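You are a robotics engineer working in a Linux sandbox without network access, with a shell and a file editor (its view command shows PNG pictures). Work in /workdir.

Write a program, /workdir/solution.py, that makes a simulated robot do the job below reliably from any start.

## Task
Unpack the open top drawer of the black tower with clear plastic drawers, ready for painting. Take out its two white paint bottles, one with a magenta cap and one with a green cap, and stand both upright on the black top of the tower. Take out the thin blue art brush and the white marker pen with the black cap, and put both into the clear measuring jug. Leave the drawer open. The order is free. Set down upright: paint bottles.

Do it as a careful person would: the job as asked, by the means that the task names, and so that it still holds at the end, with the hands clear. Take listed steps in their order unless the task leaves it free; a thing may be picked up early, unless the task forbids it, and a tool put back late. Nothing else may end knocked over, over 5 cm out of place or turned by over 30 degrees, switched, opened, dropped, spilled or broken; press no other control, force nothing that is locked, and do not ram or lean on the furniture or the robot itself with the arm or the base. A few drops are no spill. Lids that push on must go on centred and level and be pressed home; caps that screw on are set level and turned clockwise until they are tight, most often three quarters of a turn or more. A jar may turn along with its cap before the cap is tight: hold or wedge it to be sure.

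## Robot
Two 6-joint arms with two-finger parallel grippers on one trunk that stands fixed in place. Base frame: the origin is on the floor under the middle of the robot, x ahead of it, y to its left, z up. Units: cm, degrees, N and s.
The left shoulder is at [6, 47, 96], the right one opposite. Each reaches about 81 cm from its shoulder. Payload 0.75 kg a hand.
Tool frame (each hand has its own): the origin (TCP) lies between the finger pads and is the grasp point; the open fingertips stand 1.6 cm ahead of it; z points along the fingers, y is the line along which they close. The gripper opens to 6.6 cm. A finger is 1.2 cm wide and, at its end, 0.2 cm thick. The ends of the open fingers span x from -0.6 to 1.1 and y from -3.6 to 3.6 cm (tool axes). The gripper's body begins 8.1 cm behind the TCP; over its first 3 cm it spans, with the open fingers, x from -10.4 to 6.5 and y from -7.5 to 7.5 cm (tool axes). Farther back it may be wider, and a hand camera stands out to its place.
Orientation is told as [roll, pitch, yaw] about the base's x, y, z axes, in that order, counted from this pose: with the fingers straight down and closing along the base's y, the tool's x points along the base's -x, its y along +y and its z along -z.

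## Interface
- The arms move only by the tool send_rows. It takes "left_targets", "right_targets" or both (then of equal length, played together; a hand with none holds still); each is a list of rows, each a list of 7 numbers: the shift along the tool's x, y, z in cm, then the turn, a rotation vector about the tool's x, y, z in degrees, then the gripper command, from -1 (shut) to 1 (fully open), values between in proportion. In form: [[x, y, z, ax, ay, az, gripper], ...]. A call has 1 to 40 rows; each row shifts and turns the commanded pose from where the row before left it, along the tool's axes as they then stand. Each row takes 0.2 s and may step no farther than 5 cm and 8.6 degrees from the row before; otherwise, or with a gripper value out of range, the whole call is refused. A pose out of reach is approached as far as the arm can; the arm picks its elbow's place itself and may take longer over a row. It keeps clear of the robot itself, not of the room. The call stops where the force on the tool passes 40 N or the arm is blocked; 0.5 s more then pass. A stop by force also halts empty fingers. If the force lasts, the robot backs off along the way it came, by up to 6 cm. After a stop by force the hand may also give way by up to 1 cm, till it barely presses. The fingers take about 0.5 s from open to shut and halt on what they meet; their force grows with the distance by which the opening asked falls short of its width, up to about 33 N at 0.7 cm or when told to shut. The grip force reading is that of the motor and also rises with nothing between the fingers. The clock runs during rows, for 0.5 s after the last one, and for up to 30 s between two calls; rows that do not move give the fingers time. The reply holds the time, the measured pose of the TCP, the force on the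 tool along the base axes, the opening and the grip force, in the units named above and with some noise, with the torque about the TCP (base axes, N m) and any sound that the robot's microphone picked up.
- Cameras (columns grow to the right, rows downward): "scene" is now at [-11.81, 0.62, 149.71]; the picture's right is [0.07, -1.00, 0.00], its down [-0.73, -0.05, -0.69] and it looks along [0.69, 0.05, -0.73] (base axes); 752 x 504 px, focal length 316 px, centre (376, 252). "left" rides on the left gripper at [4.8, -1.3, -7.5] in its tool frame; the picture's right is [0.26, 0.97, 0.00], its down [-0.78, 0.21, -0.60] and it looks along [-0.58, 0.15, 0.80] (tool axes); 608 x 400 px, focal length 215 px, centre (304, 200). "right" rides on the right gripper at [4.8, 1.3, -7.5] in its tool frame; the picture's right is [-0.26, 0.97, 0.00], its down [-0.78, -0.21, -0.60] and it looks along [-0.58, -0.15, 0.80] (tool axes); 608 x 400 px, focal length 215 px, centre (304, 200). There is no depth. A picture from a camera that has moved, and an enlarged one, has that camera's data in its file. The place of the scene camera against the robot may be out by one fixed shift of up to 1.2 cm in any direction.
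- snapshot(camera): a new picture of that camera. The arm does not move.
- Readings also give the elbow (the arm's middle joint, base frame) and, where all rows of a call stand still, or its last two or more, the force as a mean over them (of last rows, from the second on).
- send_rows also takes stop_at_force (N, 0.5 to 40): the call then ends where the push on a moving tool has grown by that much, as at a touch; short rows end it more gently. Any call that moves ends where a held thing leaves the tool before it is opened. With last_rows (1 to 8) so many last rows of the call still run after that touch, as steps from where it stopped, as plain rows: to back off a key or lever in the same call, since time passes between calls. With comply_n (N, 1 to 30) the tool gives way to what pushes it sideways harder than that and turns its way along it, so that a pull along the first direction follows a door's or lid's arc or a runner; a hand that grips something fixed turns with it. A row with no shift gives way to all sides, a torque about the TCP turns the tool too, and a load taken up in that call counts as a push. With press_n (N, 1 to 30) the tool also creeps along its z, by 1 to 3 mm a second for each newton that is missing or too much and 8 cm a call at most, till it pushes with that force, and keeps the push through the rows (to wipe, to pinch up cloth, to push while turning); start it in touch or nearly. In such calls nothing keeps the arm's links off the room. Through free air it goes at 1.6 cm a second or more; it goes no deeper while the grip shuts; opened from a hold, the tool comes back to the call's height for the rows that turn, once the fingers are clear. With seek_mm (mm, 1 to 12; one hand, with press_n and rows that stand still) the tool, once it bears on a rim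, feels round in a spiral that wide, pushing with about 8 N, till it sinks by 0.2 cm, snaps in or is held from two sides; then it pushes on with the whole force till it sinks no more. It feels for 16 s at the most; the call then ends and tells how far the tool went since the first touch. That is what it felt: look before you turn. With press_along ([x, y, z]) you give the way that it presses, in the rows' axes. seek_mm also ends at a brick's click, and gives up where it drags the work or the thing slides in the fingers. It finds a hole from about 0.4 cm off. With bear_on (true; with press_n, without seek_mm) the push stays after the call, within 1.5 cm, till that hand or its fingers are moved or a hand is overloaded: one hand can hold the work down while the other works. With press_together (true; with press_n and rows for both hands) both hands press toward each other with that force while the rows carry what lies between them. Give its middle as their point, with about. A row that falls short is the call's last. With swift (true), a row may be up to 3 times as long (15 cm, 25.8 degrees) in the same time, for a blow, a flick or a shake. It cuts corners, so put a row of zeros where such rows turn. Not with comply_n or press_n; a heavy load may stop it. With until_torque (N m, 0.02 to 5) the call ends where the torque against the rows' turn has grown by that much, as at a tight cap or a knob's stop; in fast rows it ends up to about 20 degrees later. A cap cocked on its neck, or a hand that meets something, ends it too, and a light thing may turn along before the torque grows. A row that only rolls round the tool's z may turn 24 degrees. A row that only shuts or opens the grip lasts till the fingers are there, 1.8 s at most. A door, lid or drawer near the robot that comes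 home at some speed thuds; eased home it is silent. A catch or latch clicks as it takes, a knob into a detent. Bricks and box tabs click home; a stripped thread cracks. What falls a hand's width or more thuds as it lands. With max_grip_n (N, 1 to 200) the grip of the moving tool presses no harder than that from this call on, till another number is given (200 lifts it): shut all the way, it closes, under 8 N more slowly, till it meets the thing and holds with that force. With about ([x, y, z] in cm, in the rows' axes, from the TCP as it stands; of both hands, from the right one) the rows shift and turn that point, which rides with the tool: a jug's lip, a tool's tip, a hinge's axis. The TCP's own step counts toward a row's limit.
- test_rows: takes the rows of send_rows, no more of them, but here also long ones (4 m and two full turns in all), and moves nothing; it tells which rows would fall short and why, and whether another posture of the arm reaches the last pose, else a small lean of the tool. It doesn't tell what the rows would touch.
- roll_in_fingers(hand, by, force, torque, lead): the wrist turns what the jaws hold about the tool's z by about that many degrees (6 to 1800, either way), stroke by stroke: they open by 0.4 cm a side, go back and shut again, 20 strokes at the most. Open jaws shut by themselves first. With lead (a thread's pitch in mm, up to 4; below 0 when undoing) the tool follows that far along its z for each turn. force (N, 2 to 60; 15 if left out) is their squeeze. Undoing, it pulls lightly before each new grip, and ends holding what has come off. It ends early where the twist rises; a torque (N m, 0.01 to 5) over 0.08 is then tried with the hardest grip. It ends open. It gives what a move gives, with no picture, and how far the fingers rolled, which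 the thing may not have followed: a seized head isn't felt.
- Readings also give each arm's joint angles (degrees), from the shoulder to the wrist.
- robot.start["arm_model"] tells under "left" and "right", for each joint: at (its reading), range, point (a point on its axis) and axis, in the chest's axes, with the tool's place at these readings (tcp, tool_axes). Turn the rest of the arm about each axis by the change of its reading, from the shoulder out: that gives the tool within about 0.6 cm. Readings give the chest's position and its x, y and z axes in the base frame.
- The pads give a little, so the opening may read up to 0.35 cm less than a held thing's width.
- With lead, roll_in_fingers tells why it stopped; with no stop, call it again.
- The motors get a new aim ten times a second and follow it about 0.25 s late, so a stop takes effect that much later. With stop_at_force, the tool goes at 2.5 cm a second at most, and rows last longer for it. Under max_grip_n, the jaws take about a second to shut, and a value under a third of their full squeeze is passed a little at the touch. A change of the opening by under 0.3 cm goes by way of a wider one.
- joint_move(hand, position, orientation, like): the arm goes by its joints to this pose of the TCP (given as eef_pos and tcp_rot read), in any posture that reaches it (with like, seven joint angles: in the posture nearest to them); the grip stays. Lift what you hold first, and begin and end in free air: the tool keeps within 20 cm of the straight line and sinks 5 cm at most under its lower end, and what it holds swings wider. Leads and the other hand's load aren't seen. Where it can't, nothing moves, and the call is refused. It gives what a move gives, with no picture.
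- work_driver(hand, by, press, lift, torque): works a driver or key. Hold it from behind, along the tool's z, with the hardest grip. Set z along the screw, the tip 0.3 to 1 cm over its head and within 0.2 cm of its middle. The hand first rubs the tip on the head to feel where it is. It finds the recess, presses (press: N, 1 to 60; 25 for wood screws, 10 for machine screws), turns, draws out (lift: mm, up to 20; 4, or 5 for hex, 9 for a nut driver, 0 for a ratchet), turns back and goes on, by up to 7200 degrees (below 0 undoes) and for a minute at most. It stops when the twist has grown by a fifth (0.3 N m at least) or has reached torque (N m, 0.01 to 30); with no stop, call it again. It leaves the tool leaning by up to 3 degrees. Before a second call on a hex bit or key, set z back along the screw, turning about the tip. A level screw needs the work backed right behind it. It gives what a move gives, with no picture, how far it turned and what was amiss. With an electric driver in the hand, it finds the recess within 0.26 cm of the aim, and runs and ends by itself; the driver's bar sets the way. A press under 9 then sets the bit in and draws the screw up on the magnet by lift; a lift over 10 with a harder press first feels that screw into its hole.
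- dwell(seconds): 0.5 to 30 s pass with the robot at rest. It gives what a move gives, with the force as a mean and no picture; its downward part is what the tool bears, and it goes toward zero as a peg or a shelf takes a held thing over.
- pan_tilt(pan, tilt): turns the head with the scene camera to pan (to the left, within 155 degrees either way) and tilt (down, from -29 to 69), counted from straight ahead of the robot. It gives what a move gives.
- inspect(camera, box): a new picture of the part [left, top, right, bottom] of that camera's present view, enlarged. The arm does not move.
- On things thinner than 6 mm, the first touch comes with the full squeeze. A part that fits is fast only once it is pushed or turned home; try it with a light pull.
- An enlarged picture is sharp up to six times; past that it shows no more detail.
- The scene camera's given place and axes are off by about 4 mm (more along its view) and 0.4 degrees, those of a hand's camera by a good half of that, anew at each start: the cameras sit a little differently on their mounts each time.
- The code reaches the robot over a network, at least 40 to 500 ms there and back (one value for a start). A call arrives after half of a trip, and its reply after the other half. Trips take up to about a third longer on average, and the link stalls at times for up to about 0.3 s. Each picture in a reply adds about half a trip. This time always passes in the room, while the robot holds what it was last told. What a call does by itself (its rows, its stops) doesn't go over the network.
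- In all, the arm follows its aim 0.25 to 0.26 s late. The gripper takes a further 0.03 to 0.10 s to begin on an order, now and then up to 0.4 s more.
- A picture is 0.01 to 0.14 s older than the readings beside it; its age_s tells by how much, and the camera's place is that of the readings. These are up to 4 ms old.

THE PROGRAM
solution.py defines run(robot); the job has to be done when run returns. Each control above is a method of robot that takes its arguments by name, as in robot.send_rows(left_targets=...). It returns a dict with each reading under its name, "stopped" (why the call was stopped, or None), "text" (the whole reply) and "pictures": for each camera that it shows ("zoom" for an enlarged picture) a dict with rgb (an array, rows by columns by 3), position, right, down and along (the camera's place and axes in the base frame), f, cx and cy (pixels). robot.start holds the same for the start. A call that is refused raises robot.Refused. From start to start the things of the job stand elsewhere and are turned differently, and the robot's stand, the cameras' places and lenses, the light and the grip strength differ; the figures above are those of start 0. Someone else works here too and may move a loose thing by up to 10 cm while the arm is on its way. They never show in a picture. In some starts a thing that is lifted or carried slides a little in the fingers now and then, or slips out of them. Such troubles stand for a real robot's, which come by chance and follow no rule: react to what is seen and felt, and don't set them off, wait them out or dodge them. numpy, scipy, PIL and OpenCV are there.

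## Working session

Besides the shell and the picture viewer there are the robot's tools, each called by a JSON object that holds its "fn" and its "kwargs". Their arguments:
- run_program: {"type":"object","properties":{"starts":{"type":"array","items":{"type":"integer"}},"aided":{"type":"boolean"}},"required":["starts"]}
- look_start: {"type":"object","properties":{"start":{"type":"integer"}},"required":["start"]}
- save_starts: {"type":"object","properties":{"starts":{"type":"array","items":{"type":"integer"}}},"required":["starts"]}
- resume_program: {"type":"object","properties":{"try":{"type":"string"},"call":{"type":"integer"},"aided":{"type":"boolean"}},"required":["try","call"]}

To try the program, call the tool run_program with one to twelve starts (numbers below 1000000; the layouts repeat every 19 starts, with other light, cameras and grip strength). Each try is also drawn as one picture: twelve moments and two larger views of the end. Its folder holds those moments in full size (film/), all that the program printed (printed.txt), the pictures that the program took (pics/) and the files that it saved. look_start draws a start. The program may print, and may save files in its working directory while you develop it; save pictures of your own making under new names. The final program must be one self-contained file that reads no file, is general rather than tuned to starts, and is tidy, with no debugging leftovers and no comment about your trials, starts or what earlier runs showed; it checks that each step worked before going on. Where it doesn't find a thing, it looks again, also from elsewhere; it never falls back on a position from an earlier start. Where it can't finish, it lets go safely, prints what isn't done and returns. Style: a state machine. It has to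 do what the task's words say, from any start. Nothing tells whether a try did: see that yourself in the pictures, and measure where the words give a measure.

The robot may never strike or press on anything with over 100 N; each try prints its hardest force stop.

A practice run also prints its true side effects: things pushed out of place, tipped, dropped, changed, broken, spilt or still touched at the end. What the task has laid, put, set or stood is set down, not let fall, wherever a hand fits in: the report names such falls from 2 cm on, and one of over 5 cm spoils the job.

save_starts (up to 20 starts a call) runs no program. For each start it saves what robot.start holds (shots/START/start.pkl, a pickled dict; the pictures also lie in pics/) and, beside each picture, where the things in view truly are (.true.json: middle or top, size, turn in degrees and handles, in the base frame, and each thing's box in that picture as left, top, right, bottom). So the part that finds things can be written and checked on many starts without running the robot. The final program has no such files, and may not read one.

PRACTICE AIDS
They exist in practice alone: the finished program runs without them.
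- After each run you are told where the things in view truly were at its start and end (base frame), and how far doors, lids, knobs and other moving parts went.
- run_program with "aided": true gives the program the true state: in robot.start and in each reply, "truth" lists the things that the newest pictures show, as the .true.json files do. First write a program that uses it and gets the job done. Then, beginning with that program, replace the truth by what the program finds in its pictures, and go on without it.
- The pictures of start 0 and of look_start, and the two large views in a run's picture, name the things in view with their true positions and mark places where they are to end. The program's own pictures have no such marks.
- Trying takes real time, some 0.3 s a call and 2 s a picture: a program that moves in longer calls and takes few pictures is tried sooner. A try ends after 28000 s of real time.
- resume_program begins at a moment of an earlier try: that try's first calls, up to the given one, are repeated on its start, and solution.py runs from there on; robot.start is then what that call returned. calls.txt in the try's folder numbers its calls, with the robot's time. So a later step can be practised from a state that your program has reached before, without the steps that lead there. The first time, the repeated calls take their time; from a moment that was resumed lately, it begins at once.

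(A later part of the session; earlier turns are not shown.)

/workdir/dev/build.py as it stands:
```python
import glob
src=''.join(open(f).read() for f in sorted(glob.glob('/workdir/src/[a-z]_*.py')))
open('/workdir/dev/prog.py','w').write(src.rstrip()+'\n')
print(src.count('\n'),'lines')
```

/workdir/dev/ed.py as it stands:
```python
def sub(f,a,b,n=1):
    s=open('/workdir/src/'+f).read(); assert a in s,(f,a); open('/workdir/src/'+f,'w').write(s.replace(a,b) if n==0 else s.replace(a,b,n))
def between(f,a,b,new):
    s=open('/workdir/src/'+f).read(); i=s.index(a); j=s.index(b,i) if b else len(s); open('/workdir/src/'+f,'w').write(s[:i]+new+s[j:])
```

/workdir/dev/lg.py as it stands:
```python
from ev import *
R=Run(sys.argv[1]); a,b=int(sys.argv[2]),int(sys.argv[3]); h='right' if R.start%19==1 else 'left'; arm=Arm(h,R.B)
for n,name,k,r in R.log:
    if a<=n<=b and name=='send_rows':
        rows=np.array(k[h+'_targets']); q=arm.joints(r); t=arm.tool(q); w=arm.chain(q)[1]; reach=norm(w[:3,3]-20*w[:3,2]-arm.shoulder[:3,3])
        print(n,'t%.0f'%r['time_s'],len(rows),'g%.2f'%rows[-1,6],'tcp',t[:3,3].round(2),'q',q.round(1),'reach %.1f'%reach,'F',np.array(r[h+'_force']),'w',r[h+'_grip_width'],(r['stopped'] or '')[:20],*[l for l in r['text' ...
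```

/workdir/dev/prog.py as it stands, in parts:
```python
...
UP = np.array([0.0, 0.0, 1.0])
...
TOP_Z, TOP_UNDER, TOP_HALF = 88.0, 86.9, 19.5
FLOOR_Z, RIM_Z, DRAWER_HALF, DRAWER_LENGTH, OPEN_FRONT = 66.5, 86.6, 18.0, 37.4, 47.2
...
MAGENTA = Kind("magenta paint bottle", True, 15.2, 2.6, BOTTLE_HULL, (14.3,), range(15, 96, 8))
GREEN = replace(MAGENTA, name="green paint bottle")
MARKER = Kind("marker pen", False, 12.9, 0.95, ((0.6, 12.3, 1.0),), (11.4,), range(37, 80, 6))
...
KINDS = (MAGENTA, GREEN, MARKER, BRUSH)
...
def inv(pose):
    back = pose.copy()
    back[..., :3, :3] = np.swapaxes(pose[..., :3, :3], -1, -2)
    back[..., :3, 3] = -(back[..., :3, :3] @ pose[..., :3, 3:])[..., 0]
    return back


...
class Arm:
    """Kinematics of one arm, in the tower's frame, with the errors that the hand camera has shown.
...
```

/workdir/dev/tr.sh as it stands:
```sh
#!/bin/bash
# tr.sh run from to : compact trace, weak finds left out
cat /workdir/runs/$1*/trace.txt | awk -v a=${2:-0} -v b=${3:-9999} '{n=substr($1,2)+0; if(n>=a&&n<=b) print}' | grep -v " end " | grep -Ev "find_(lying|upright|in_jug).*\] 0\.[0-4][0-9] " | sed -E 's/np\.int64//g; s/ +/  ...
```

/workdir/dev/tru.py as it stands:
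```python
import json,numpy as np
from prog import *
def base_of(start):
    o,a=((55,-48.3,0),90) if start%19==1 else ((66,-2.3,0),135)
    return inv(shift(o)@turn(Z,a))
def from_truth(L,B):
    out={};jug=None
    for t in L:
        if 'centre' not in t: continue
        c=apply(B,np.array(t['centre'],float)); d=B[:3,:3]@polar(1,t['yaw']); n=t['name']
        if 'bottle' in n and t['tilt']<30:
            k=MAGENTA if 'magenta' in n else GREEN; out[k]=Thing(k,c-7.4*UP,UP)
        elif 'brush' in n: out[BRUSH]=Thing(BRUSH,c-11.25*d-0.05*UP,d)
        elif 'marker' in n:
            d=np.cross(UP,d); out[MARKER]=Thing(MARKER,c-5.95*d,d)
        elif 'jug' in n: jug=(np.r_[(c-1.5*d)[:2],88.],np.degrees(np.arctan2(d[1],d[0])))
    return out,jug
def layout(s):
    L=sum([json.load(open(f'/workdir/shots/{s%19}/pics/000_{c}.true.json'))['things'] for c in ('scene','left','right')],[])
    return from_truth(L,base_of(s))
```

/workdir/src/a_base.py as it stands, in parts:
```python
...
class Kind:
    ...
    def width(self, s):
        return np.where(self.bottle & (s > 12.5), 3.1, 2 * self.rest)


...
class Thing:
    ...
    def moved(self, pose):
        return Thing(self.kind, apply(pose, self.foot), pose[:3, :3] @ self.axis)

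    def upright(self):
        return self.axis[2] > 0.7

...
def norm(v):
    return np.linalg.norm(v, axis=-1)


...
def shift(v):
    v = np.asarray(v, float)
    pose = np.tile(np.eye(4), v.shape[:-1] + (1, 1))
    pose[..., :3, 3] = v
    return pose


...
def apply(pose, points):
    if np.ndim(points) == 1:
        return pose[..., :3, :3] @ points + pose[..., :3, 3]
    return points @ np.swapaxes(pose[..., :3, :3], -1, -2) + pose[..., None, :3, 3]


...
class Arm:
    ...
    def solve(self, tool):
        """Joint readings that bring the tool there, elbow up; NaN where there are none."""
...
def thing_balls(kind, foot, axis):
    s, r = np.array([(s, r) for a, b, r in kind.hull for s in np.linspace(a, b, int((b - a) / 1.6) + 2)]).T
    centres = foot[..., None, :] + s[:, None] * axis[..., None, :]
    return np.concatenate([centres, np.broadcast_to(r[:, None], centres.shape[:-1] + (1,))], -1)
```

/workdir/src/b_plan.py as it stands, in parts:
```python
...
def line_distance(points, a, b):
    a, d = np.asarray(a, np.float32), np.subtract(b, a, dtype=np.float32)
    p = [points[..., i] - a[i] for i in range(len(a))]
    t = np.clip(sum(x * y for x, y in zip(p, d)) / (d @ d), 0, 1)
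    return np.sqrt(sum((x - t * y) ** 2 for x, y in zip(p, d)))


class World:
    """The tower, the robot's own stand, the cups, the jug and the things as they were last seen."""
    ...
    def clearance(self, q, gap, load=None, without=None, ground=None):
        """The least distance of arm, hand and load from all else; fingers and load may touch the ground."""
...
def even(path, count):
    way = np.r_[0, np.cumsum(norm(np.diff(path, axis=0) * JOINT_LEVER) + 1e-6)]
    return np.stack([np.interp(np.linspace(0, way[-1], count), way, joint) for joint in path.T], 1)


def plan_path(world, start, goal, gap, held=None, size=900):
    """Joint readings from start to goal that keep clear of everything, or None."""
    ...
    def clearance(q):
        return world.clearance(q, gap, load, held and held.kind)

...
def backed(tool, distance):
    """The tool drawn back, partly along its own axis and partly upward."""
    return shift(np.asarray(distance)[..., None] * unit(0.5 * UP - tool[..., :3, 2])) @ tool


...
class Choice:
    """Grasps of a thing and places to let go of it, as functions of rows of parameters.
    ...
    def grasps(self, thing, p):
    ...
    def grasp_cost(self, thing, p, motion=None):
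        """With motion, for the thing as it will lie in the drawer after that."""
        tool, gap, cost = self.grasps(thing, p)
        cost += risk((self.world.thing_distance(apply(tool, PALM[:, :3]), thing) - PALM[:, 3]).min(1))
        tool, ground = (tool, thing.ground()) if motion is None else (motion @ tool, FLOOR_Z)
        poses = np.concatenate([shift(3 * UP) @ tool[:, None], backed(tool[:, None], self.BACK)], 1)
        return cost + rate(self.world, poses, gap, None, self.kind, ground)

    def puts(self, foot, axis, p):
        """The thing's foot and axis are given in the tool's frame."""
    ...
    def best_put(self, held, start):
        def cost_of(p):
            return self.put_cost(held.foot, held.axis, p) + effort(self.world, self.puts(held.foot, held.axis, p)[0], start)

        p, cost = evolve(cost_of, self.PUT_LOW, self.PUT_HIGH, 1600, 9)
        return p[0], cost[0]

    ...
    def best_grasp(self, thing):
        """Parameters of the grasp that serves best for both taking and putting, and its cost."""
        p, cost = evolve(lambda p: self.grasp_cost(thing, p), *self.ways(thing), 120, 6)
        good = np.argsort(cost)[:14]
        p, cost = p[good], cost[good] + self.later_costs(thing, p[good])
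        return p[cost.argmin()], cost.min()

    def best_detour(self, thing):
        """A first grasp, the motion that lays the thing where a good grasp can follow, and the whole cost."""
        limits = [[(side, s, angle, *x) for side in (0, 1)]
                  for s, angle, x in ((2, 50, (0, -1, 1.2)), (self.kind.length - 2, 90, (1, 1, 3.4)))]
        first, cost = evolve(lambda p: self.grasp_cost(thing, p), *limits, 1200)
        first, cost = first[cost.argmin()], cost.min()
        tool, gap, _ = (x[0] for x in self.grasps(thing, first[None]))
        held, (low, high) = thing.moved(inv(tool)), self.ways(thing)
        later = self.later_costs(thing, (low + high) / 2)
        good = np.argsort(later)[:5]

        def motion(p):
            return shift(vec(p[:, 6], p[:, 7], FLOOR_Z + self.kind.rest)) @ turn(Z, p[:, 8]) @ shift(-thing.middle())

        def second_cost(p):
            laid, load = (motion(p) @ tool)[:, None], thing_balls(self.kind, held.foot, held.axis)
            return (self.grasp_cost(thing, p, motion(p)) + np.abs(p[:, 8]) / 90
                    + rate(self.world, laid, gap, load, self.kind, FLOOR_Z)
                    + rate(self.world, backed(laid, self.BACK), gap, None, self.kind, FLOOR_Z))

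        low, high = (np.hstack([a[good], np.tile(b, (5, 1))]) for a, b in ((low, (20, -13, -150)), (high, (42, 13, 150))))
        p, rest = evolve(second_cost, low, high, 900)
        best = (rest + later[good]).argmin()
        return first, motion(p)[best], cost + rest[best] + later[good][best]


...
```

```bash
cd /workdir/dev; cat > t_plan.py <<'EOF'
from tru import *
import time,sys
np.set_printoptions(precision=1,suppress=True,linewidth=170)
for s in map(int,sys.argv[1:]):
    arm=Arm('right' if s==1 else 'left',base_of(s)); w=World(arm,47.2); w.things,(w.jug,h)=layout(s); w.handles=[h]
    w.cups=[np.array([-8.7,1.0,88]),np.array([-8.7,-10,88])]
    def spots(p):
        edge=np.abs(p[...,:2]).max(-1)
        sh=apply(arm.base,arm.shoulder[:3,3])
        return 3*np.exp(-(line_distance(p[...,:2],w.jug[:2],sh[:2])/7)**2)+2*np.exp((edge-15)/1.2)+np.where(norm((p-w.jug)[...,:2])<8,np.inf,0)
    q=np.array([-36.9,-1.3,61,0,120,-36.8]) if s!=1 else np.array([0,-19.2,90.8,0,108.9,0])
    print('start',s,'jug',w.jug[:2],flush=True)
    for k in KINDS:
        t0=time.time(); c=Choice(w,k,spots); th=w.things[k]; p,cost=c.best_grasp(th); t1=time.time(); det=''
        if cost>13 and not th.upright():
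            f,m,whole=c.best_detour(th); det='detour %.1f'%whole
            if whole+4<cost: th=th.moved(m); w.things[k]=th; p,c2=c.best_grasp(th); det+=' then %.1f'%c2
        tool,gap,_=[x[0] for x in c.grasps(th,p[None])]; held=th.moved(inv(tool)); foot,axis=held.foot,held.axis
        qg=arm.solve(tool); pp,pc=c.best_put(held,qg); put=c.puts(foot,axis,pp[None])[0][0]; t2=time.time()
        qp=arm.solve(put); load=thing_balls(k,foot,axis); wd=k.width(p[1])
        p1=plan_path(w,q,arm.solve(backed(tool,6.5)),gap); t3=time.time()
        p2=plan_path(w,arm.solve(shift(3*UP)@tool),arm.solve(shift(3.5*UP)@put),wd-.3,held); t4=time.time()
        c1=p1 is not None and w.clearance(even(p1,200),gap).min(); c2=p2 is not None and w.clearance(even(p2,200),wd-.3,load,k).min()
        w.things[k]=held.moved(put)
        print(' %-7s cost %4.1f put %4.1f'%(k.name[:7],cost,pc),p[:3],'clr %.1f %.1f paths %.1f %.1f'%(w.clearance(qg,gap,None,k,FLOOR_Z),w.clearance(qp,wd,load,k,TOP_Z),c1,c2),'elbow %.0f %.0f'%(qg[2],qp[2]),'foot',w.things[k].foot,'h %.1f'%pp[5],det,flush=True)
        q=arm.solve(backed(put,6.5))
        if k is MARKER: del w.things[k]
EOF
python3 build.py; export OMP_NUM_THREADS=1; (python3 t_plan.py 0 1 2 3 4 5 6 7 8 9 > /tmp/pa.txt 2>&1 & python3 t_plan.py 10 11 12 13 14 15 16 17 18 > /tmp/pb.txt 2>&1; wait); cat /tmp/pa.txt /tmp/pb.txt | sed -E 's/ +/ /g; s/\[ /[/g; s/ \]/]/g'
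```

```text
1420 lines
start 0 jug [12.7 -7.]
 magenta cost 7.7 put 0.9 [1. 14.3 87.] clr 0.5 3.0 paths 0.7 -0.2 elbow 69 89 foot [11.5 11.6 88.] h 2.8 
 green p cost 2.7 put 2.7 [1. 14.3 63.] clr 2.9 2.3 paths 4.1 1.8 elbow 98 81 foot [13.7 4.1 88.] h 2.6 
 marker cost 8.9 put 7.9 [0. 11.4 61.] clr 2.3 1.8 paths 2.9 2.3 elbow 92 57 foot [10.2 -8.4 103.7] h 1.9 
 art bru cost 2.3 put 2.0 [0. 15.5 78.] clr 3.0 2.6 paths 3.0 2.7 elbow 102 66 foot [14.7 -7.4 89.3] h 0.3 
start 1 jug [6.3 9.4]
 magenta cost 7.7 put 0.9 [1. 14.3 55.] clr 0.5 3.0 paths 2.7 0.8 elbow 66 80 foot [10.5 -10.5 88.] h 2.0 
 green p cost 1.0 put 1.1 [1. 14.3 55.] clr 2.6 3.0 paths 4.1 1.8 elbow 67 90 foot [2.1 -9.4 88.] h 0.3 
 marker cost 182.0 put 2.6 [0. 11.4 43.] clr -1.1 2.4 paths -1.0 -1.5 elbow 120 101 foot [4.7 9.8 89.2] h 0.2 detour 72.6 then 61.0
 art bru cost 4.7 put 2.4 [0. 15.5 86.] clr 3.0 2.3 paths 2.5 2.4 elbow 59 111 foot [8.1 10.9 89.4] h 0.4 
start 2 jug [13.2 7.8]
 magenta cost 1.4 put 1.0 [0. 14.3 71.] clr 2.8 3.0 paths 2.1 1.8 elbow 112 73 foot [11.7 -8. 88.] h 2.0 
 green p cost 5.4 put 3.9 [1. 14.3 55.] clr 1.6 2.2 paths 3.9 1.0 elbow 75 68 foot [15. -15. 88.] h 0.2 
 marker cost 7.2 put 6.6 [0. 11.4 61.] clr 2.3 1.7 paths 2.9 2.3 elbow 92 63 foot [10.1 7.6 103.2] h 1.6 
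 art bru cost 1.3 put 1.3 [1. 15.5 62.] clr 3.0 2.8 paths 3.0 -0.1 elbow 87 71 foot [14.3 8. 89.] h 0.0 
start 3 jug [11. 0.3]
 magenta cost 1.3 put 1.5 [1. 14.3 63.] clr 5.5 3.0 paths 4.2 1.8 elbow 98 69 foot [13.1 -13.2 88.] h 1.3 
 green p cost 4.1 put 3.5 [1. 14.3 47.] clr 2.1 2.4 paths 3.9 1.8 elbow 82 72 foot [14.9 14.9 88.] h 1.1 
 marker cost 9.6 put 8.2 [0. 11.4 61.] clr 2.3 1.8 paths 2.9 2.1 elbow 92 58 foot [8.1 -0.6 104.1] h 2.2 
 art bru cost 2.2 put 1.5 [0. 15.5 54.] clr 3.0 2.7 paths 4.8 2.5 elbow 101 70 foot [12.1 0.1 111.5] h 0.0 
start 4 jug [13.7 -9.6]
 magenta cost 7.8 put 1.6 [1. 14.3 47.] clr 0.6 3.0 paths 2.8 0.3 elbow 96 66 foot [12.8 10. 88.] h 0.5 
 green p cost 7.5 put 7.5 [0. 14.3 71.] clr 2.6 1.3 paths 2.5 1.3 elbow 109 78 foot [16. 16. 88.] h 0.9 
 marker cost 9.2 put 8.1 [0. 11.4 67.] clr 2.4 1.7 paths 3.0 2.4 elbow 94 57 foot [10.7 -10.7 103.2] h 1.8 
 art bru cost 1.7 put 1.3 [0. 15.5 62.] clr 3.0 3.0 paths 4.1 2.2 elbow 101 68 foot [13.4 -9.9 89.] h 0.0 
start 5 jug [8.7 4.8]
 magenta cost 3.9 put 1.5 [1. 14.3 55.] clr 1.1 3.0 paths 2.9 0.4 elbow 88 67 foot [12.6 -8.9 88.] h 0.5 
 green p cost 3.7 put 3.7 [1. 14.3 47.] clr 2.9 2.3 paths 3.6 1.8 elbow 80 70 foot [14.8 14.8 88.] h 1.7 
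 marker cost 11.3 put 10.7 [0. 11.4 61.] clr 2.3 1.6 paths 2.9 2.3 elbow 92 54 foot [6.4 4. 104.5] h 2.6 
 art bru cost 3.2 put 2.6 [1. 15.5 70.] clr 2.7 2.4 paths 2.6 -0.5 elbow 86 63 foot [10.2 4.7 89.4] h 0.4 
start 6 jug [9.9 1.4]
 magenta cost 2.0 put 1.0 [1. 14.3 79.] clr 1.8 3.0 paths 3.9 1.8 elbow 91 74 foot [12.1 -12.1 88.] h 1.3 
 green p cost 2.5 put 1.6 [1. 14.3 55.] clr 1.7 3.0 paths 3.7 0.3 elbow 88 74 foot [13.4 13.4 88.] h 0.3 
 marker cost 10.5 put 9.5 [0. 11.4 61.] clr 2.3 1.5 paths 2.9 1.7 elbow 92 55 foot [6.8 1.4 103.6] h 1.8 
 art bru cost 2.8 put 2.4 [0. 15.5 78.] clr 3.0 2.5 paths 3.8 2.8 elbow 100 62 foot [5.4 -0. 111.] h 0.2 
start 7 jug [8.2 2.9]
 magenta cost 4.3 put 0.8 [1. 14.3 87.] clr 1.0 3.0 paths 2.1 1.4 elbow 97 78 foot [11.3 -11.3 88.] h 0.2 
 green p cost 3.8 put 2.5 [1. 14.3 47.] clr 1.4 3.0 paths 4.2 -0.2 elbow 91 68 foot [13.9 13.9 88.] h 1.6 
 marker cost 12.3 put 11.9 [0. 11.4 61.] clr 2.3 1.5 paths 2.9 2.3 elbow 92 56 foot [7.6 2.2 104.8] h 3.0 
 art bru cost 2.8 put 2.3 [0. 15.5 70.] clr 3.0 2.2 paths 3.1 2.4 elbow 92 68 foot [8.4 2. 111.8] h 0.4 
start 8 jug [7. 9.2]
 magenta cost 1.3 put 0.9 [1. 14.3 71.] clr 2.2 3.0 paths 3.2 1.6 elbow 86 72 foot [11.6 -8.2 88.] h 2.9 
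 green p cost 3.0 put 3.2 [1. 14.3 71.] clr 3.1 2.2 paths 3.5 1.8 elbow 90 86 foot [14.6 -1.2 88.] h 3.0 
 marker cost 14.0 put 12.9 [0. 11.4 55.] clr 2.2 1.4 paths 2.5 2.2 elbow 90 54 foot [6.1 9. 104.8] h 2.9 detour 14.5
 art bru cost 3.5 put 2.5 [0. 15.5 70.] clr 3.0 2.2 paths 3.7 2.4 elbow 99 68 foot [9.3 8.6 89.5] h 0.5 
start 9 jug [9.9 7.3]
 magenta cost 1.2 put 1.2 [0. 14.3 63.] clr 2.6 3.0 paths 2.5 1.8 elbow 114 70 foot [12. -7.7 88.] h 0.4 
 green p cost 2.9 put 3.5 [0. 14.3 71.] clr 4.2 2.2 paths 3.8 1.8 elbow 109 77 foot [14.9 -14.9 88.] h 1.0 
 marker cost 10.1 put 9.2 [0. 11.4 67.] clr 2.4 1.4 paths 3.0 2.1 elbow 94 56 foot [6.5 7. 103.4] h 1.7 
 art bru cost 2.3 put 1.8 [0. 15.5 70.] clr 3.0 2.6 paths 3.9 2.8 elbow 85 66 foot [7.6 6.6 111.3] h 0.2 
start 10 jug [7.8 -1.5]
 magenta cost 0.7 put 1.1 [1. 14.3 71.] clr 3.9 3.0 paths 4.0 1.8 elbow 104 82 foot [12.6 12.6 88.] h 1.9 
 green p cost 1.6 put 2.2 [1. 14.3 63.] clr 5.2 3.0 paths 4.2 1.8 elbow 97 68 foot [13.5 -13.5 88.] h 2.0 
 marker cost 13.9 put 12.7 [0. 11.4 55.] clr 2.2 1.3 paths 2.5 2.2 elbow 90 58 foot [9. -1.1 104.9] h 3.0 detour 13.6
 art bru cost 3.2 put 2.1 [0. 15.5 62.] clr 3.0 2.5 paths 2.8 0.2 elbow 72 66 foot [9. -1.2 111.8] h 0.4 
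start 11 jug [10.3 10.]
 magenta cost 0.9 put 1.0 [1. 14.3 63.] clr 3.6 3.0 paths 3.4 1.8 elbow 84 71 foot [11.8 -5.1 88.] h 1.0 
 green p cost 1.4 put 1.9 [1. 14.3 63.] clr 4.8 3.0 paths 4.1 1.8 elbow 92 70 foot [13.4 -13.4 88.] h 2.4 
 marker cost 10.1 put 8.8 [0. 11.4 67.] clr 2.3 1.6 paths 2.9 2.3 elbow 94 58 foot [7.1 9.7 103.8] h 2.1 
 art bru cost 12.2 put 2.2 [0. 15.5 78.] clr 0.6 2.6 paths 0.6 0.6 elbow 72 63 foot [5.7 9. 110.9] h 0.3 
start 12 jug [8. -1.2]
 magenta cost 1.4 put 1.6 [0. 14.3 63.] clr 3.0 3.0 paths 3.2 1.8 elbow 113 79 foot [13.6 13.6 88.] h 2.5 
 green p cost 1.2 put 1.6 [0. 14.3 87.] clr 2.8 3.0 paths 3.6 1.8 elbow 97 80 foot [12.9 -12.9 88.] h 2.5 
 marker cost 13.6 put 12.1 [0. 11.4 67.] clr 2.3 1.6 paths 3.0 1.9 elbow 94 52 foot [5. -2.2 104.5] h 2.7 detour 13.4
 art bru cost 6.1 put 2.0 [0. 15.5 54.] clr 3.0 2.4 paths 2.5 -0.0 elbow 70 67 foot [11.2 -1.5 111.8] h 0.3 
start 13 jug [11.5 8.]
 magenta cost 2.1 put 0.7 [1. 14.3 79.] clr 1.6 3.0 paths 3.9 1.8 elbow 93 76 foot [11.1 -7.5 88.] h 2.5 
 green p cost 3.5 put 3.1 [1. 14.3 55.] clr 1.9 2.4 paths 4.2 0.5 elbow 91 68 foot [14.6 -14.6 88.] h 0.4 
 marker cost 8.4 put 7.3 [0. 11.4 55.] clr 2.2 1.9 paths 2.5 2.1 elbow 90 57 foot [8.8 7.4 103.6] h 1.7 
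 art bru cost 9.5 put 2.5 [0. 15.5 86.] clr 1.1 2.2 paths 1.0 0.3 elbow 74 68 foot [13.9 8.2 89.4] h 0.4 
start 14 jug [10. 5.2]
 magenta cost 2.6 put 1.5 [1. 14.3 55.] clr 1.5 3.0 paths 4.1 0.1 elbow 93 66 foot [12.5 -8.9 88.] h 2.3 
 green p cost 5.5 put 4.5 [1. 14.3 47.] clr 1.6 2.5 paths 3.8 1.4 elbow 83 68 foot [15. 15.1 88.] h 0.7 
 marker cost 10.3 put 9.3 [0. 11.4 55.] clr 2.2 1.6 paths 2.5 2.2 elbow 89 57 foot [8.5 5.1 104.2] h 2.3 
 art bru cost 2.2 put 1.6 [0. 15.5 54.] clr 3.0 2.6 paths 4.0 2.5 elbow 83 69 foot [9.9 5.2 89.] h 0.0 
start 15 jug [10.7 10.1]
 magenta cost 5.5 put 0.7 [1. 14.3 87.] clr 0.8 3.0 paths 2.7 0.7 elbow 83 78 foot [10.5 -6.4 88.] h 1.3 
 green p cost 1.6 put 2.2 [1. 14.3 79.] clr 3.1 2.7 paths 3.8 1.8 elbow 89 77 foot [13.9 -13.9 88.] h 0.0 
 marker cost 9.7 put 8.5 [0. 11.4 55.] clr 2.2 1.9 paths 2.5 2.2 elbow 90 58 foot [8.5 9.5 104.3] h 2.4 
 art bru cost 2.3 put 1.7 [1. 15.5 62.] clr 3.0 2.6 paths 3.0 0.3 elbow 91 66 foot [9.1 10.1 111.5] h 0.1 
start 16 jug [10.9 -10.8]
 magenta cost 1.0 put 0.8 [1. 14.3 71.] clr 2.4 3.0 paths 4.0 1.8 elbow 92 79 foot [11.8 11.9 88.] h 0.4 
 green p cost 4.8 put 2.6 [1. 14.3 47.] clr 1.2 2.2 paths 3.8 0.8 elbow 99 68 foot [13.5 4.3 88.] h 1.3 
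 marker cost 12.0 put 11.0 [0. 11.4 61.] clr 2.3 1.6 paths 2.9 2.3 elbow 92 55 foot [9.4 -11.9 104.6] h 2.7 
 art bru cost 2.7 put 2.6 [1. 15.5 70.] clr 3.0 2.4 paths 3.3 -0.1 elbow 90 62 foot [12.5 -11.3 89.4] h 0.4 
start 17 jug [9. 2.3]
 magenta cost 4.4 put 1.6 [1. 14.3 55.] clr 1.0 3.0 paths 2.1 -0.2 elbow 83 65 foot [12.8 -11.3 88.] h 2.0 
 green p cost 2.3 put 2.5 [1. 14.3 63.] clr 3.6 2.8 paths 4.1 1.8 elbow 115 72 foot [13.4 14.3 88.] h 2.8 
 marker cost 11.7 put 10.4 [0. 11.4 61.] clr 2.3 1.7 paths 2.9 2.1 elbow 92 55 foot [6.5 1.7 104.5] h 2.6 
 art bru cost 4.2 put 2.1 [1. 15.5 62.] clr 2.9 2.4 paths 1.8 1.6 elbow 70 66 foot [11. 3.2 89.3] h 0.3 
start 18 jug [13.3 9.4]
 magenta cost 0.8 put 1.1 [1. 14.3 63.] clr 3.6 3.0 paths 4.1 1.8 elbow 110 71 foot [11.9 -5.8 88.] h 1.6 
 green p cost 1.5 put 2.0 [0. 14.3 79.] clr 4.1 2.7 paths 3.3 1.8 elbow 104 79 foot [13.8 -13.8 88.] h 0.6 
 marker cost 7.4 put 6.4 [0. 11.4 55.] clr 2.2 1.9 paths 2.5 2.2 elbow 90 58 foot [10.5 10. 103.1] h 1.4 
 art bru cost 3.5 put 1.2 [0. 15.5 62.] clr 2.0 3.0 paths 3.6 2.0 elbow 103 73 foot [13.4 9.8 89.] h 0.0 
```

```bash
cd /workdir/dev; cat > t_p1.py <<'EOF'
from tru import *
import time,sys
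np.set_printoptions(precision=1,suppress=True,linewidth=170)
s=1
arm=Arm('right',base_of(s)); w=World(arm,47.2); w.things,(w.jug,h)=layout(s); w.handles=[h]
print({k.name:(t.foot,t.axis) for k,t in w.things.items()},w.jug,h,apply(arm.base,arm.shoulder[:3,3]))
w.cups=[np.array([-8.7,1.0,88]),np.array([-8.7,-10,88])]
for variant in ([(10.5,-10.5),(2.1,-9.4)],[],[(10.5,-10.5)],[(2.1,-9.4)],[(0,-12),(-6,-16)]):
    for k in (MAGENTA,GREEN): w.things.pop(k,None)
    for k,p in zip((MAGENTA,GREEN),variant): w.things[k]=Thing(k,np.r_[p,88.],UP)
    c=Choice(w,MARKER,None); th=w.things[MARKER]; p,cost=c.best_grasp(th); f,m,whole=c.best_detour(th)
    tool,gap,_=[x[0] for x in c.grasps(th,f[None])]
    print(variant,p,cost,'first',f,c.grasp_cost(th,f[None]),arm.solve(tool),'whole',whole,th.moved(m).foot,th.moved(m).axis)
EOF
python3 t_p1.py; grep -n "marker" ../runs/009_start1/trace.txt | grep -E "==" | head; grep -E "best_" ../runs/009_start1/trace.txt | head -20
```

```text
{'magenta paint bottle': (array([19.6, 10.8, 66.5]), array([0., 0., 1.])), 'green paint bottle': (array([26. , -8. , 66.5]), array([0., 0., 1.])), 'art brush': (array([17.2, -0.5, 67. ]), array([1., 0., 0.])), 'marker pen': (array([38.3, -0.1, 67.5]), array([0., 1., 0.]))} [ 6.3  9.4 88. ] -81.0 [ 1.3 49.  96. ]
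[(10.5, -10.5), (2.1, -9.4)] [ 1.  11.4 37.   0.1 -0.   3.2] 182.20885824139955 first [ 0.   5.1 76.4  0.4  0.3  3.4] [1.2] [40.8 58.1 72.  -3.5 33.6 44.6] whole 77.35626364797845 [34.3  4.4 67.5] [-0.6  0.8  0. ]
[] [ 1.  11.4 37.   0.  -0.   3.4] 182.40443978676075 first [ 0.   5.1 76.7  0.2  0.3  3.4] [1.2] [40.7 58.1 71.9 -2.9 33.8 44. ] whole 19.599327373668594 [ 26.4 -10.3  67.5] [0.4 0.9 0. ]
[(10.5, -10.5)] [ 1.  11.4 37.   0.3  0.   3.4] 182.27151627019595 first [ 0.   5.2 77.   0.2  0.3  3.4] [1.2] [40.8 58.2 71.7 -2.8 34.2 43.9] whole 19.085147372043856 [ 26.6 -10.6  67.5] [0.4 0.9 0. ]
[(2.1, -9.4)] [ 1.  11.4 37.   0.2  0.   3.4] 181.81998165897105 first [ 0.   4.9 75.8  0.   0.3  3.4] [1.2] [40.7 58.1 72.2 -3.8 32.7 44.8] whole 75.18719528493385 [41.9  5.1 67.5] [-0.5  0.9  0. ]
[(0, -12), (-6, -16)] [ 1.  11.4 37.   0.1 -0.   3.4] 182.37974975389972 first [ 0.   5.1 76.1  0.   0.3  3.4] [1.2] [40.9 58.1 72.  -4.1 33.5 45.1] whole 76.94975564033193 [39.1  4.5 67.5] [-0.6  0.8  0. ]
146:[85] == approach marker pen
151:[85] == recover marker pen
153:[85] == survey marker pen
256:[107] == approach marker pen
261:[107] == recover marker pen
263:[107] == survey marker pen
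279:[110] == approach marker pen
284:[110] == recover marker pen
286:[110] == survey marker pen
302:[113] == approach marker pen
[4]    best_grasp [ 1.   14.3  55.    0.67  0.06  1.77] cost 7.6
[13]    best_put [ 0.32 -0.61 52.47  0.88 -0.63  0.34] cost 0.2
[16]    best_put [ 0.22 -0.62 48.37  0.6  -0.4   3.  ] cost 0.2
[36]    best_grasp [ 1.   14.3  39.    0.86 -0.3   2.8 ] cost 0.8
[45]    best_put [ -0.67   0.67 -21.57   0.17   0.62   2.73] cost 0.3
[48]    best_put [ -0.68   0.67 -25.42  -0.27  -0.11   0.81] cost 0.3
[73]    best_grasp [ 0.   14.3  63.    0.63  0.34  3.3 ] cost 1.6
[79]    best_grasp [ 0.   14.3  63.    0.85  0.22  3.4 ] cost 1.5
[85]    best_grasp [ 1.  11.4 43.   0.3 -1.   3.4] cost 173.5
[85]    best_detour [ 0.    5.39 78.46  0.13  0.32  3.4 ] cost 71.2
[88]    best_grasp [ 1.   14.3  71.    0.36  0.43  3.4 ] cost 1.8
[94]    best_grasp [ 1.   14.3  79.    0.01  0.66  3.4 ] cost 3.0
[104]    best_grasp [ 1.   14.3  95.    0.19 -0.    3.4 ] cost 872.5
[104]    best_detour [ 1.    2.   90.    0.07  0.69  3.4 ] cost 78.1
[107]    best_grasp [ 1.   11.4  37.    0.47  0.    3.39] cost 196.3
[107]    best_detour [ 0.    5.92 79.39  0.34  0.33  3.4 ] cost 72.0
[110]    best_grasp [ 1.   11.4  37.    0.14  0.    3.28] cost 196.1
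[110]    best_detour [ 0.    5.81 78.73  0.06  0.32  3.4 ] cost 84.2
[113]    best_grasp [ 1.   11.4  37.    0.14  0.49  2.46] cost 202.5
[113]    best_detour [ 0.    5.55 79.18  0.09  0.33  3.39] cost 19.0
```

```bash
cd /workdir/dev; python3 - <<'EOF'
from ed import *
sub('b_plan.py',"good = np.argsort(later)[:5]","good = np.argsort(later)[:14]")
sub('b_plan.py',"np.tile(b, (5, 1))","np.tile(b, (len(good), 1))")
EOF
python3 build.py; time python3 t_p1.py
```

```text
1420 lines
{'magenta paint bottle': (array([19.6, 10.8, 66.5]), array([0., 0., 1.])), 'green paint bottle': (array([26. , -8. , 66.5]), array([0., 0., 1.])), 'art brush': (array([17.2, -0.5, 67. ]), array([1., 0., 0.])), 'marker pen': (array([38.3, -0.1, 67.5]), array([0., 1., 0.]))} [ 6.3  9.4 88. ] -81.0 [ 1.3 49.  96. ]
[(10.5, -10.5), (2.1, -9.4)] [ 1.  11.4 37.   0.1 -0.   3.2] 182.20885824139955 first [ 0.   5.1 76.4  0.4  0.3  3.4] [1.2] [40.8 58.1 72.  -3.5 33.6 44.6] whole 9.678931287060959 [28.  -6.2 67.5] [0.3 1.  0. ]
[] [ 1.  11.4 37.   0.3  0.   3.2] 182.01030760473427 first [ 0.   5.1 76.3  0.4  0.3  3.4] [1.2] [40.9 58.1 71.9 -3.8 33.7 44.8] whole 9.695829169803597 [27.6 -7.9 67.5] [0.3 0.9 0. ]
[(10.5, -10.5)] [ 1.  11.4 37.   0.3  0.   3.4] 182.5619733240728 first [ 0.   5.3 77.7  0.1  0.3  3.4] [1.2] [40.5 58.2 71.7 -1.2 34.6 42.4] whole 9.948569615671754 [28.1 -8.2 67.5] [0.3 1.  0. ]
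[(2.1, -9.4)] [ 1.  11.4 37.   0.4 -0.   3.4] 182.43572194366686 first [ 0.   5.2 76.5  0.3  0.3  3.4] [1.2] [40.8 58.1 71.9 -3.5 33.9 44.5] whole 9.419910239773959 [28.1 -8.2 67.5] [0.3 1.  0. ]
[(0, -12), (-6, -16)] [ 1.  11.4 37.   0.   0.   3.4] 182.03709584352177 first [ 0.   5.1 76.7  0.3  0.3  3.4] [1.2] [40.7 58.1 71.9 -2.8 33.7 43.9] whole 9.480462024299605 [28.2 -7.7 67.5] [0.3 1.  0. ]
real	1m4.885s
user	0m58.555s
sys	0m5.411s
```

{"fn": "run_program", "kwargs": {"starts": [5,6], "aided": true}}

```text
start 5: the program ran to its end; ended at 355 s after 136 calls; force stops 1, the hardest at 40 N; side effects: none; picture: runs/011_start5/film.png
truly, at the start (base frame, cm): magenta paint bottle middle [37.1, 5.9, 73.9], turned 170.0 degrees; plastic drawer tower top top [66.0, -2.3, 88.0], turned -135.0 degrees; sea green paint bottle middle [40.5, 31.3, 73.9], turned -37.0 degrees; art brush middle [57.1, 18.0, 67.0], turned 148.0 degrees; measuring jug middle [55.4, -0.6, 95.2], turned -135.0 degrees; marker pen middle [34.7, 20.5, 67.5], turned 135.0 degrees; lid middle [40.5, 31.3, 80.8], turned -37.0 degrees; lid middle [37.1, 5.9, 80.8], turned 170.0 degrees
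truly, at the end (base frame, cm): magenta paint bottle middle [65.0, 12.5, 95.4], turned -119.0 degrees; plastic drawer tower top top [66.0, -2.3, 88.0], turned -135.0 degrees; sea green paint bottle middle [45.3, -2.5, 95.4], turned 174.0 degrees; art brush middle [54.5, 1.6, 97.7], turned 134.0 degrees; measuring jug middle [55.2, -0.6, 95.2], turned -132.0 degrees; marker pen middle [58.2, 0.0, 95.5], turned 29.0 degrees
truly, parts that move: tower's top drawer slides from 0 (shut) to 304 (open) mm: 280 at the start, 278.1 to 280.2 on the way, 278.1 at the end; tower's second drawer slides from 0 (shut) to 304 (open) mm: 0 at the start, 0 to 0 on the way, 0 at the end
take: stopped in row 3 (left hand): the force on the tool passed its limit at 40 N (the readings are from after the stop); the commanded pose is now the measured one
Not done: art brush

start 6: the program ran to its end; ended at 281 s after 110 calls; force stops 0; side effects: none; picture: runs/011_start6/film.png
truly, at the start (base frame, cm): magenta paint bottle middle [39.5, 5.6, 73.9], turned 175.0 degrees; plastic drawer tower top top [66.0, -2.3, 88.0], turned -135.0 degrees; sea green paint bottle middle [54.8, 29.8, 73.9], turned 98.0 degrees; art brush middle [50.9, 22.6, 67.0], turned -37.0 degrees; measuring jug middle [57.7, 2.2, 95.2], turned -101.0 degrees; marker pen middle [34.7, 20.5, 67.5], turned 135.0 degrees; lid middle [39.5, 5.6, 80.8], turned 175.0 degrees
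truly, at the end (base frame, cm): magenta paint bottle middle [63.3, 16.6, 95.4], turned -126.0 degrees; sea green paint bottle middle [46.9, -2.8, 95.4], turned 12.0 degrees; art brush middle [59.0, 2.2, 97.6], turned 124.0 degrees; measuring jug middle [57.7, 2.2, 95.2], turned -101.0 degrees; marker pen middle [60.9, 2.4, 95.5], turned 53.0 degrees; lid middle [63.3, 16.6, 102.2], turned -126.0 degrees; lid middle [46.9, -2.8, 102.2], turned 12.0 degrees; tower's top drawer middle [45.6, 18.0, 72.9], slid to 27.99 (shut 0.0, open 30.4); marker cap middle [59.7, 2.8, 90.6], turned 53.0 degrees
truly, parts that move: tower's top drawer slides from 0 (shut) to 304 (open) mm: 280 at the start, 279.9 to 280.6 on the way, 279.9 at the end; tower's second drawer slides from 0 (shut) to 304 (open) mm: 0 at the start, 0 to 0 on the way, 0 at the end
All four things are in their places.
```

```bash
cd /workdir/dev; ./tr.sh 011_start5 60 140 | grep -v calibrate; python3 lg.py 011_start5 60 140 | grep stopped
```

```text
[61] == survey green
[65] find_jug jug [18, 19] 0.68 [8.53 4.76 88.] [(90)]
[65] find_lying magenta 88.0 [18, 19] 0.66 [2.61 -19.95 90.6] [0.67 0.75 0.]
[65] find_upright magenta 88.0 [18, 19] 0.94 [11.27 -9.71 88.] 
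[65] find_upright green p 88.0 [18, 19] 0.88 [14.49 14.86 88.] 
[65] find_lying marker 66.5 [18, 19] 0.95 [38.46 -0.01 67.45] [-0.03 1. 0.]
[65] find_lying art bru 66.5 [18, 19] 0.94 [10.19 -10.34 66.95] [0.98 0.21 0.]
[65] == approach marker pen
[65] best_grasp [0. 11.4 55. 0.92 -0.39 3.4] cost 12.4
[67] == take_aim marker pen
[68] find_near marker [20] 0.78 [38.48 1.21 67.57] [-0.02 1. 0.]
[68] == take marker pen
[72] touch True from 69.81 to 69.00 tips 66.89
[74] touch True from 68.83 to 68.78 tips 66.93
[76] == carry marker pen
[76] best_put [-0.46 -0.05 9.18 0.05 -0. 2.93] cost 12.1
[77] == check_load marker pen
[79] find_held marker [21, 22] 0.57 [20.41 -5.96 99.63] [0.37 0.05 -0.93]
[79] find_jug jug [21, 22] 0.51 [8.51 4.79 88.] [(90)]
[79] find_upright magenta 88.0 [21, 22] 0.71 [11.22 -9.7 88.] 
[79] find_upright green p 88.0 [21, 22] 0.85 [14.45 14.9 88.] 
[79] == carry marker pen
[79] best_put [-0.28 -0.02 -10.45 0. 0.02 2.98] cost 18.9
[81] == check_load marker pen
[83] find_held marker [23, 24] 0.39 [13.68 5.91 117.63] [-0.18 -0.4 -0.9]
[83] find_jug jug [23, 24] 0.46 [8.59 4.86 88.] [(90)]
[83] find_upright green p 88.0 [23, 24] 0.88 [14.44 14.85 88.] 
[83] == carry marker pen
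[83] best_put [-0.37 -0.15 -10.02 0.03 0.06 3.] cost 18.1
[84] == check_load marker pen
[86] find_held marker [25, 26] 0.56 [7.34 4.98 108.22] [0.06 -0.04 -1.]
[86] find_jug jug [25, 26] 0.47 [8.67 4.9 88.] [(90)]
[86] find_upright green p 88.0 [25, 26] 0.85 [14.47 14.91 88.] 
[86] == set_down marker pen
[91] == survey marker pen
[96] find_jug jug [27, 28] 0.61 [8.66 4.94 88.] [(92)]
[96] find_lying magenta 88.0 [27, 28] 0.66 [2.59 -20. 90.6] [0.67 0.75 0.]
[96] find_upright magenta 88.0 [27, 28] 0.91 [11.15 -9.8 88.] 
[96] find_lying green p 88.0 [27, 28] 0.52 [2.32 22.02 90.6] [0.81 -0.58 0.]
[96] find_upright green p 88.0 [27, 28] 0.85 [14.45 14.82 88.] 
[96] find_lying art bru 66.5 [27, 28] 0.94 [10.25 -10.36 66.95] [0.98 0.21 0.]
[96] == approach art brush
[96] best_grasp [0. 15.5 54. 0.37 -0.38 3.4] cost 3.2
[98] == take_aim art brush
[99] find_near art bru [29] 0.69 [9.84 -10.65 66.75] [0.97 0.23 0.]
[99] find_lying art bru 66.5 [29] 0.63 [10.16 -10.5 66.95] [0.97 0.23 0.]
[99] == take art brush
[103] touch True from 69.35 to 68.88 tips 66.92
[105] touch True from 68.68 to 68.68 tips 66.95
[108] == carry art brush
[108] best_put [0.47 0.4 11.6 0.09 -0.02 0.53] cost 2.5
[110] == check_load art brush
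[112] find_held art bru [30, 31] 0.51 [24.38 4.1 88.69] [-0.11 -0.48 0.87]
[112] find_jug jug [30, 31] 0.50 [8.63 4.87 88.] [(94)]
[112] find_upright magenta 88.0 [30, 31] 0.82 [10.97 -9.86 88.] 
[112] find_upright green p 88.0 [30, 31] 0.85 [14.48 14.93 88.] 
[112] == carry art brush
[112] best_put [0.53 0.39 13.33 0.06 -0.04 0.53] cost 2.2
[113] == check_load art brush
[115] find_held art bru [32, 33] 0.59 [10.75 0.18 104.73] [0.21 0.04 0.98]
[115] find_jug jug [32, 33] 0.43 [8.73 4.96 88.] [(94)]
[115] find_upright magenta 88.0 [32, 33] 0.85 [11.39 -9.36 88.] 
[115] find_upright green p 88.0 [32, 33] 0.84 [14.46 14.89 88.] 
[115] == carry art brush
[115] best_put [0.48 0.39 13.21 0.05 -0.03 0.29] cost 1.8
[116] == check_load art brush
[118] find_held art bru [34, 35] 0.57 [10.19 6.42 93.47] [0.03 -0.03 1.]
[118] find_jug jug [34, 35] 0.44 [9.04 5.39 88.] [(92)]
[118] find_upright magenta 88.0 [34, 35] 0.77 [11.04 -9.78 88.] 
[118] find_upright green p 88.0 [34, 35] 0.84 [14.48 14.92 88.] 
[118] == set_down art brush
[123] == survey art brush
[127] find_jug jug [36, 37] 0.69 [8.75 4.88 88.] [(94)]
[127] find_lying magenta 88.0 [36, 37] 0.67 [2.49 -20.04 90.6] [0.67 0.74 0.]
[127] find_upright magenta 88.0 [36, 37] 0.95 [11.19 -9.92 88.] 
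[127] find_lying green p 88.0 [36, 37] 0.62 [1.55 18.29 90.6] [0.95 -0.32 0.]
[127] find_upright green p 88.0 [36, 37] 0.91 [14.44 14.79 88.] 
[127] == survey art brush
[130] find_jug jug [38, 39] 0.58 [8.83 5.03 88.] [(92)]
[130] find_lying magenta 88.0 [38, 39] 0.68 [2.64 -19.97 90.6] [0.66 0.75 0.]
[130] find_upright magenta 88.0 [38, 39] 0.94 [11.18 -9.72 88.] 
[130] find_lying green p 88.0 [38, 39] 0.53 [0.51 16.56 90.6] [1. -0.06 0.]
[130] find_upright green p 88.0 [38, 39] 0.87 [14.44 14.84 88.] 
[130] == survey art brush
[133] find_jug jug [40, 41] 0.72 [9.31 4.92 88.] [(98), (184)]
[133] find_lying magenta 88.0 [40, 41] 0.61 [2.61 -19.96 90.6] [0.67 0.75 0.]
[133] find_upright magenta 88.0 [40, 41] 0.98 [11.31 -9.58 88.] 
[133] find_lying green p 88.0 [40, 41] 0.54 [7.05 25.46 90.6] [0.56 -0.83 0.]
[133] find_upright green p 88.0 [40, 41] 0.98 [14.62 14.9 88.] 
[133] == survey art brush
[136] find_jug jug [42, 43] 0.83 [9.25 4.8 88.] [(96)]
[136] find_lying magenta 88.0 [42, 43] 0.65 [13.45 -9.31 90.6] [-0.97 -0.23 0.]
[136] find_upright magenta 88.0 [42, 43] 0.99 [11.19 -9.83 88.] 
[136] find_lying green p 88.0 [42, 43] 0.66 [14.9 14.86 90.6] [-0.96 0.29 0.]
[136] find_upright green p 88.0 [42, 43] 1.00 [14.44 14.82 88.] 
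[136] PRINT Not done: art brush
```

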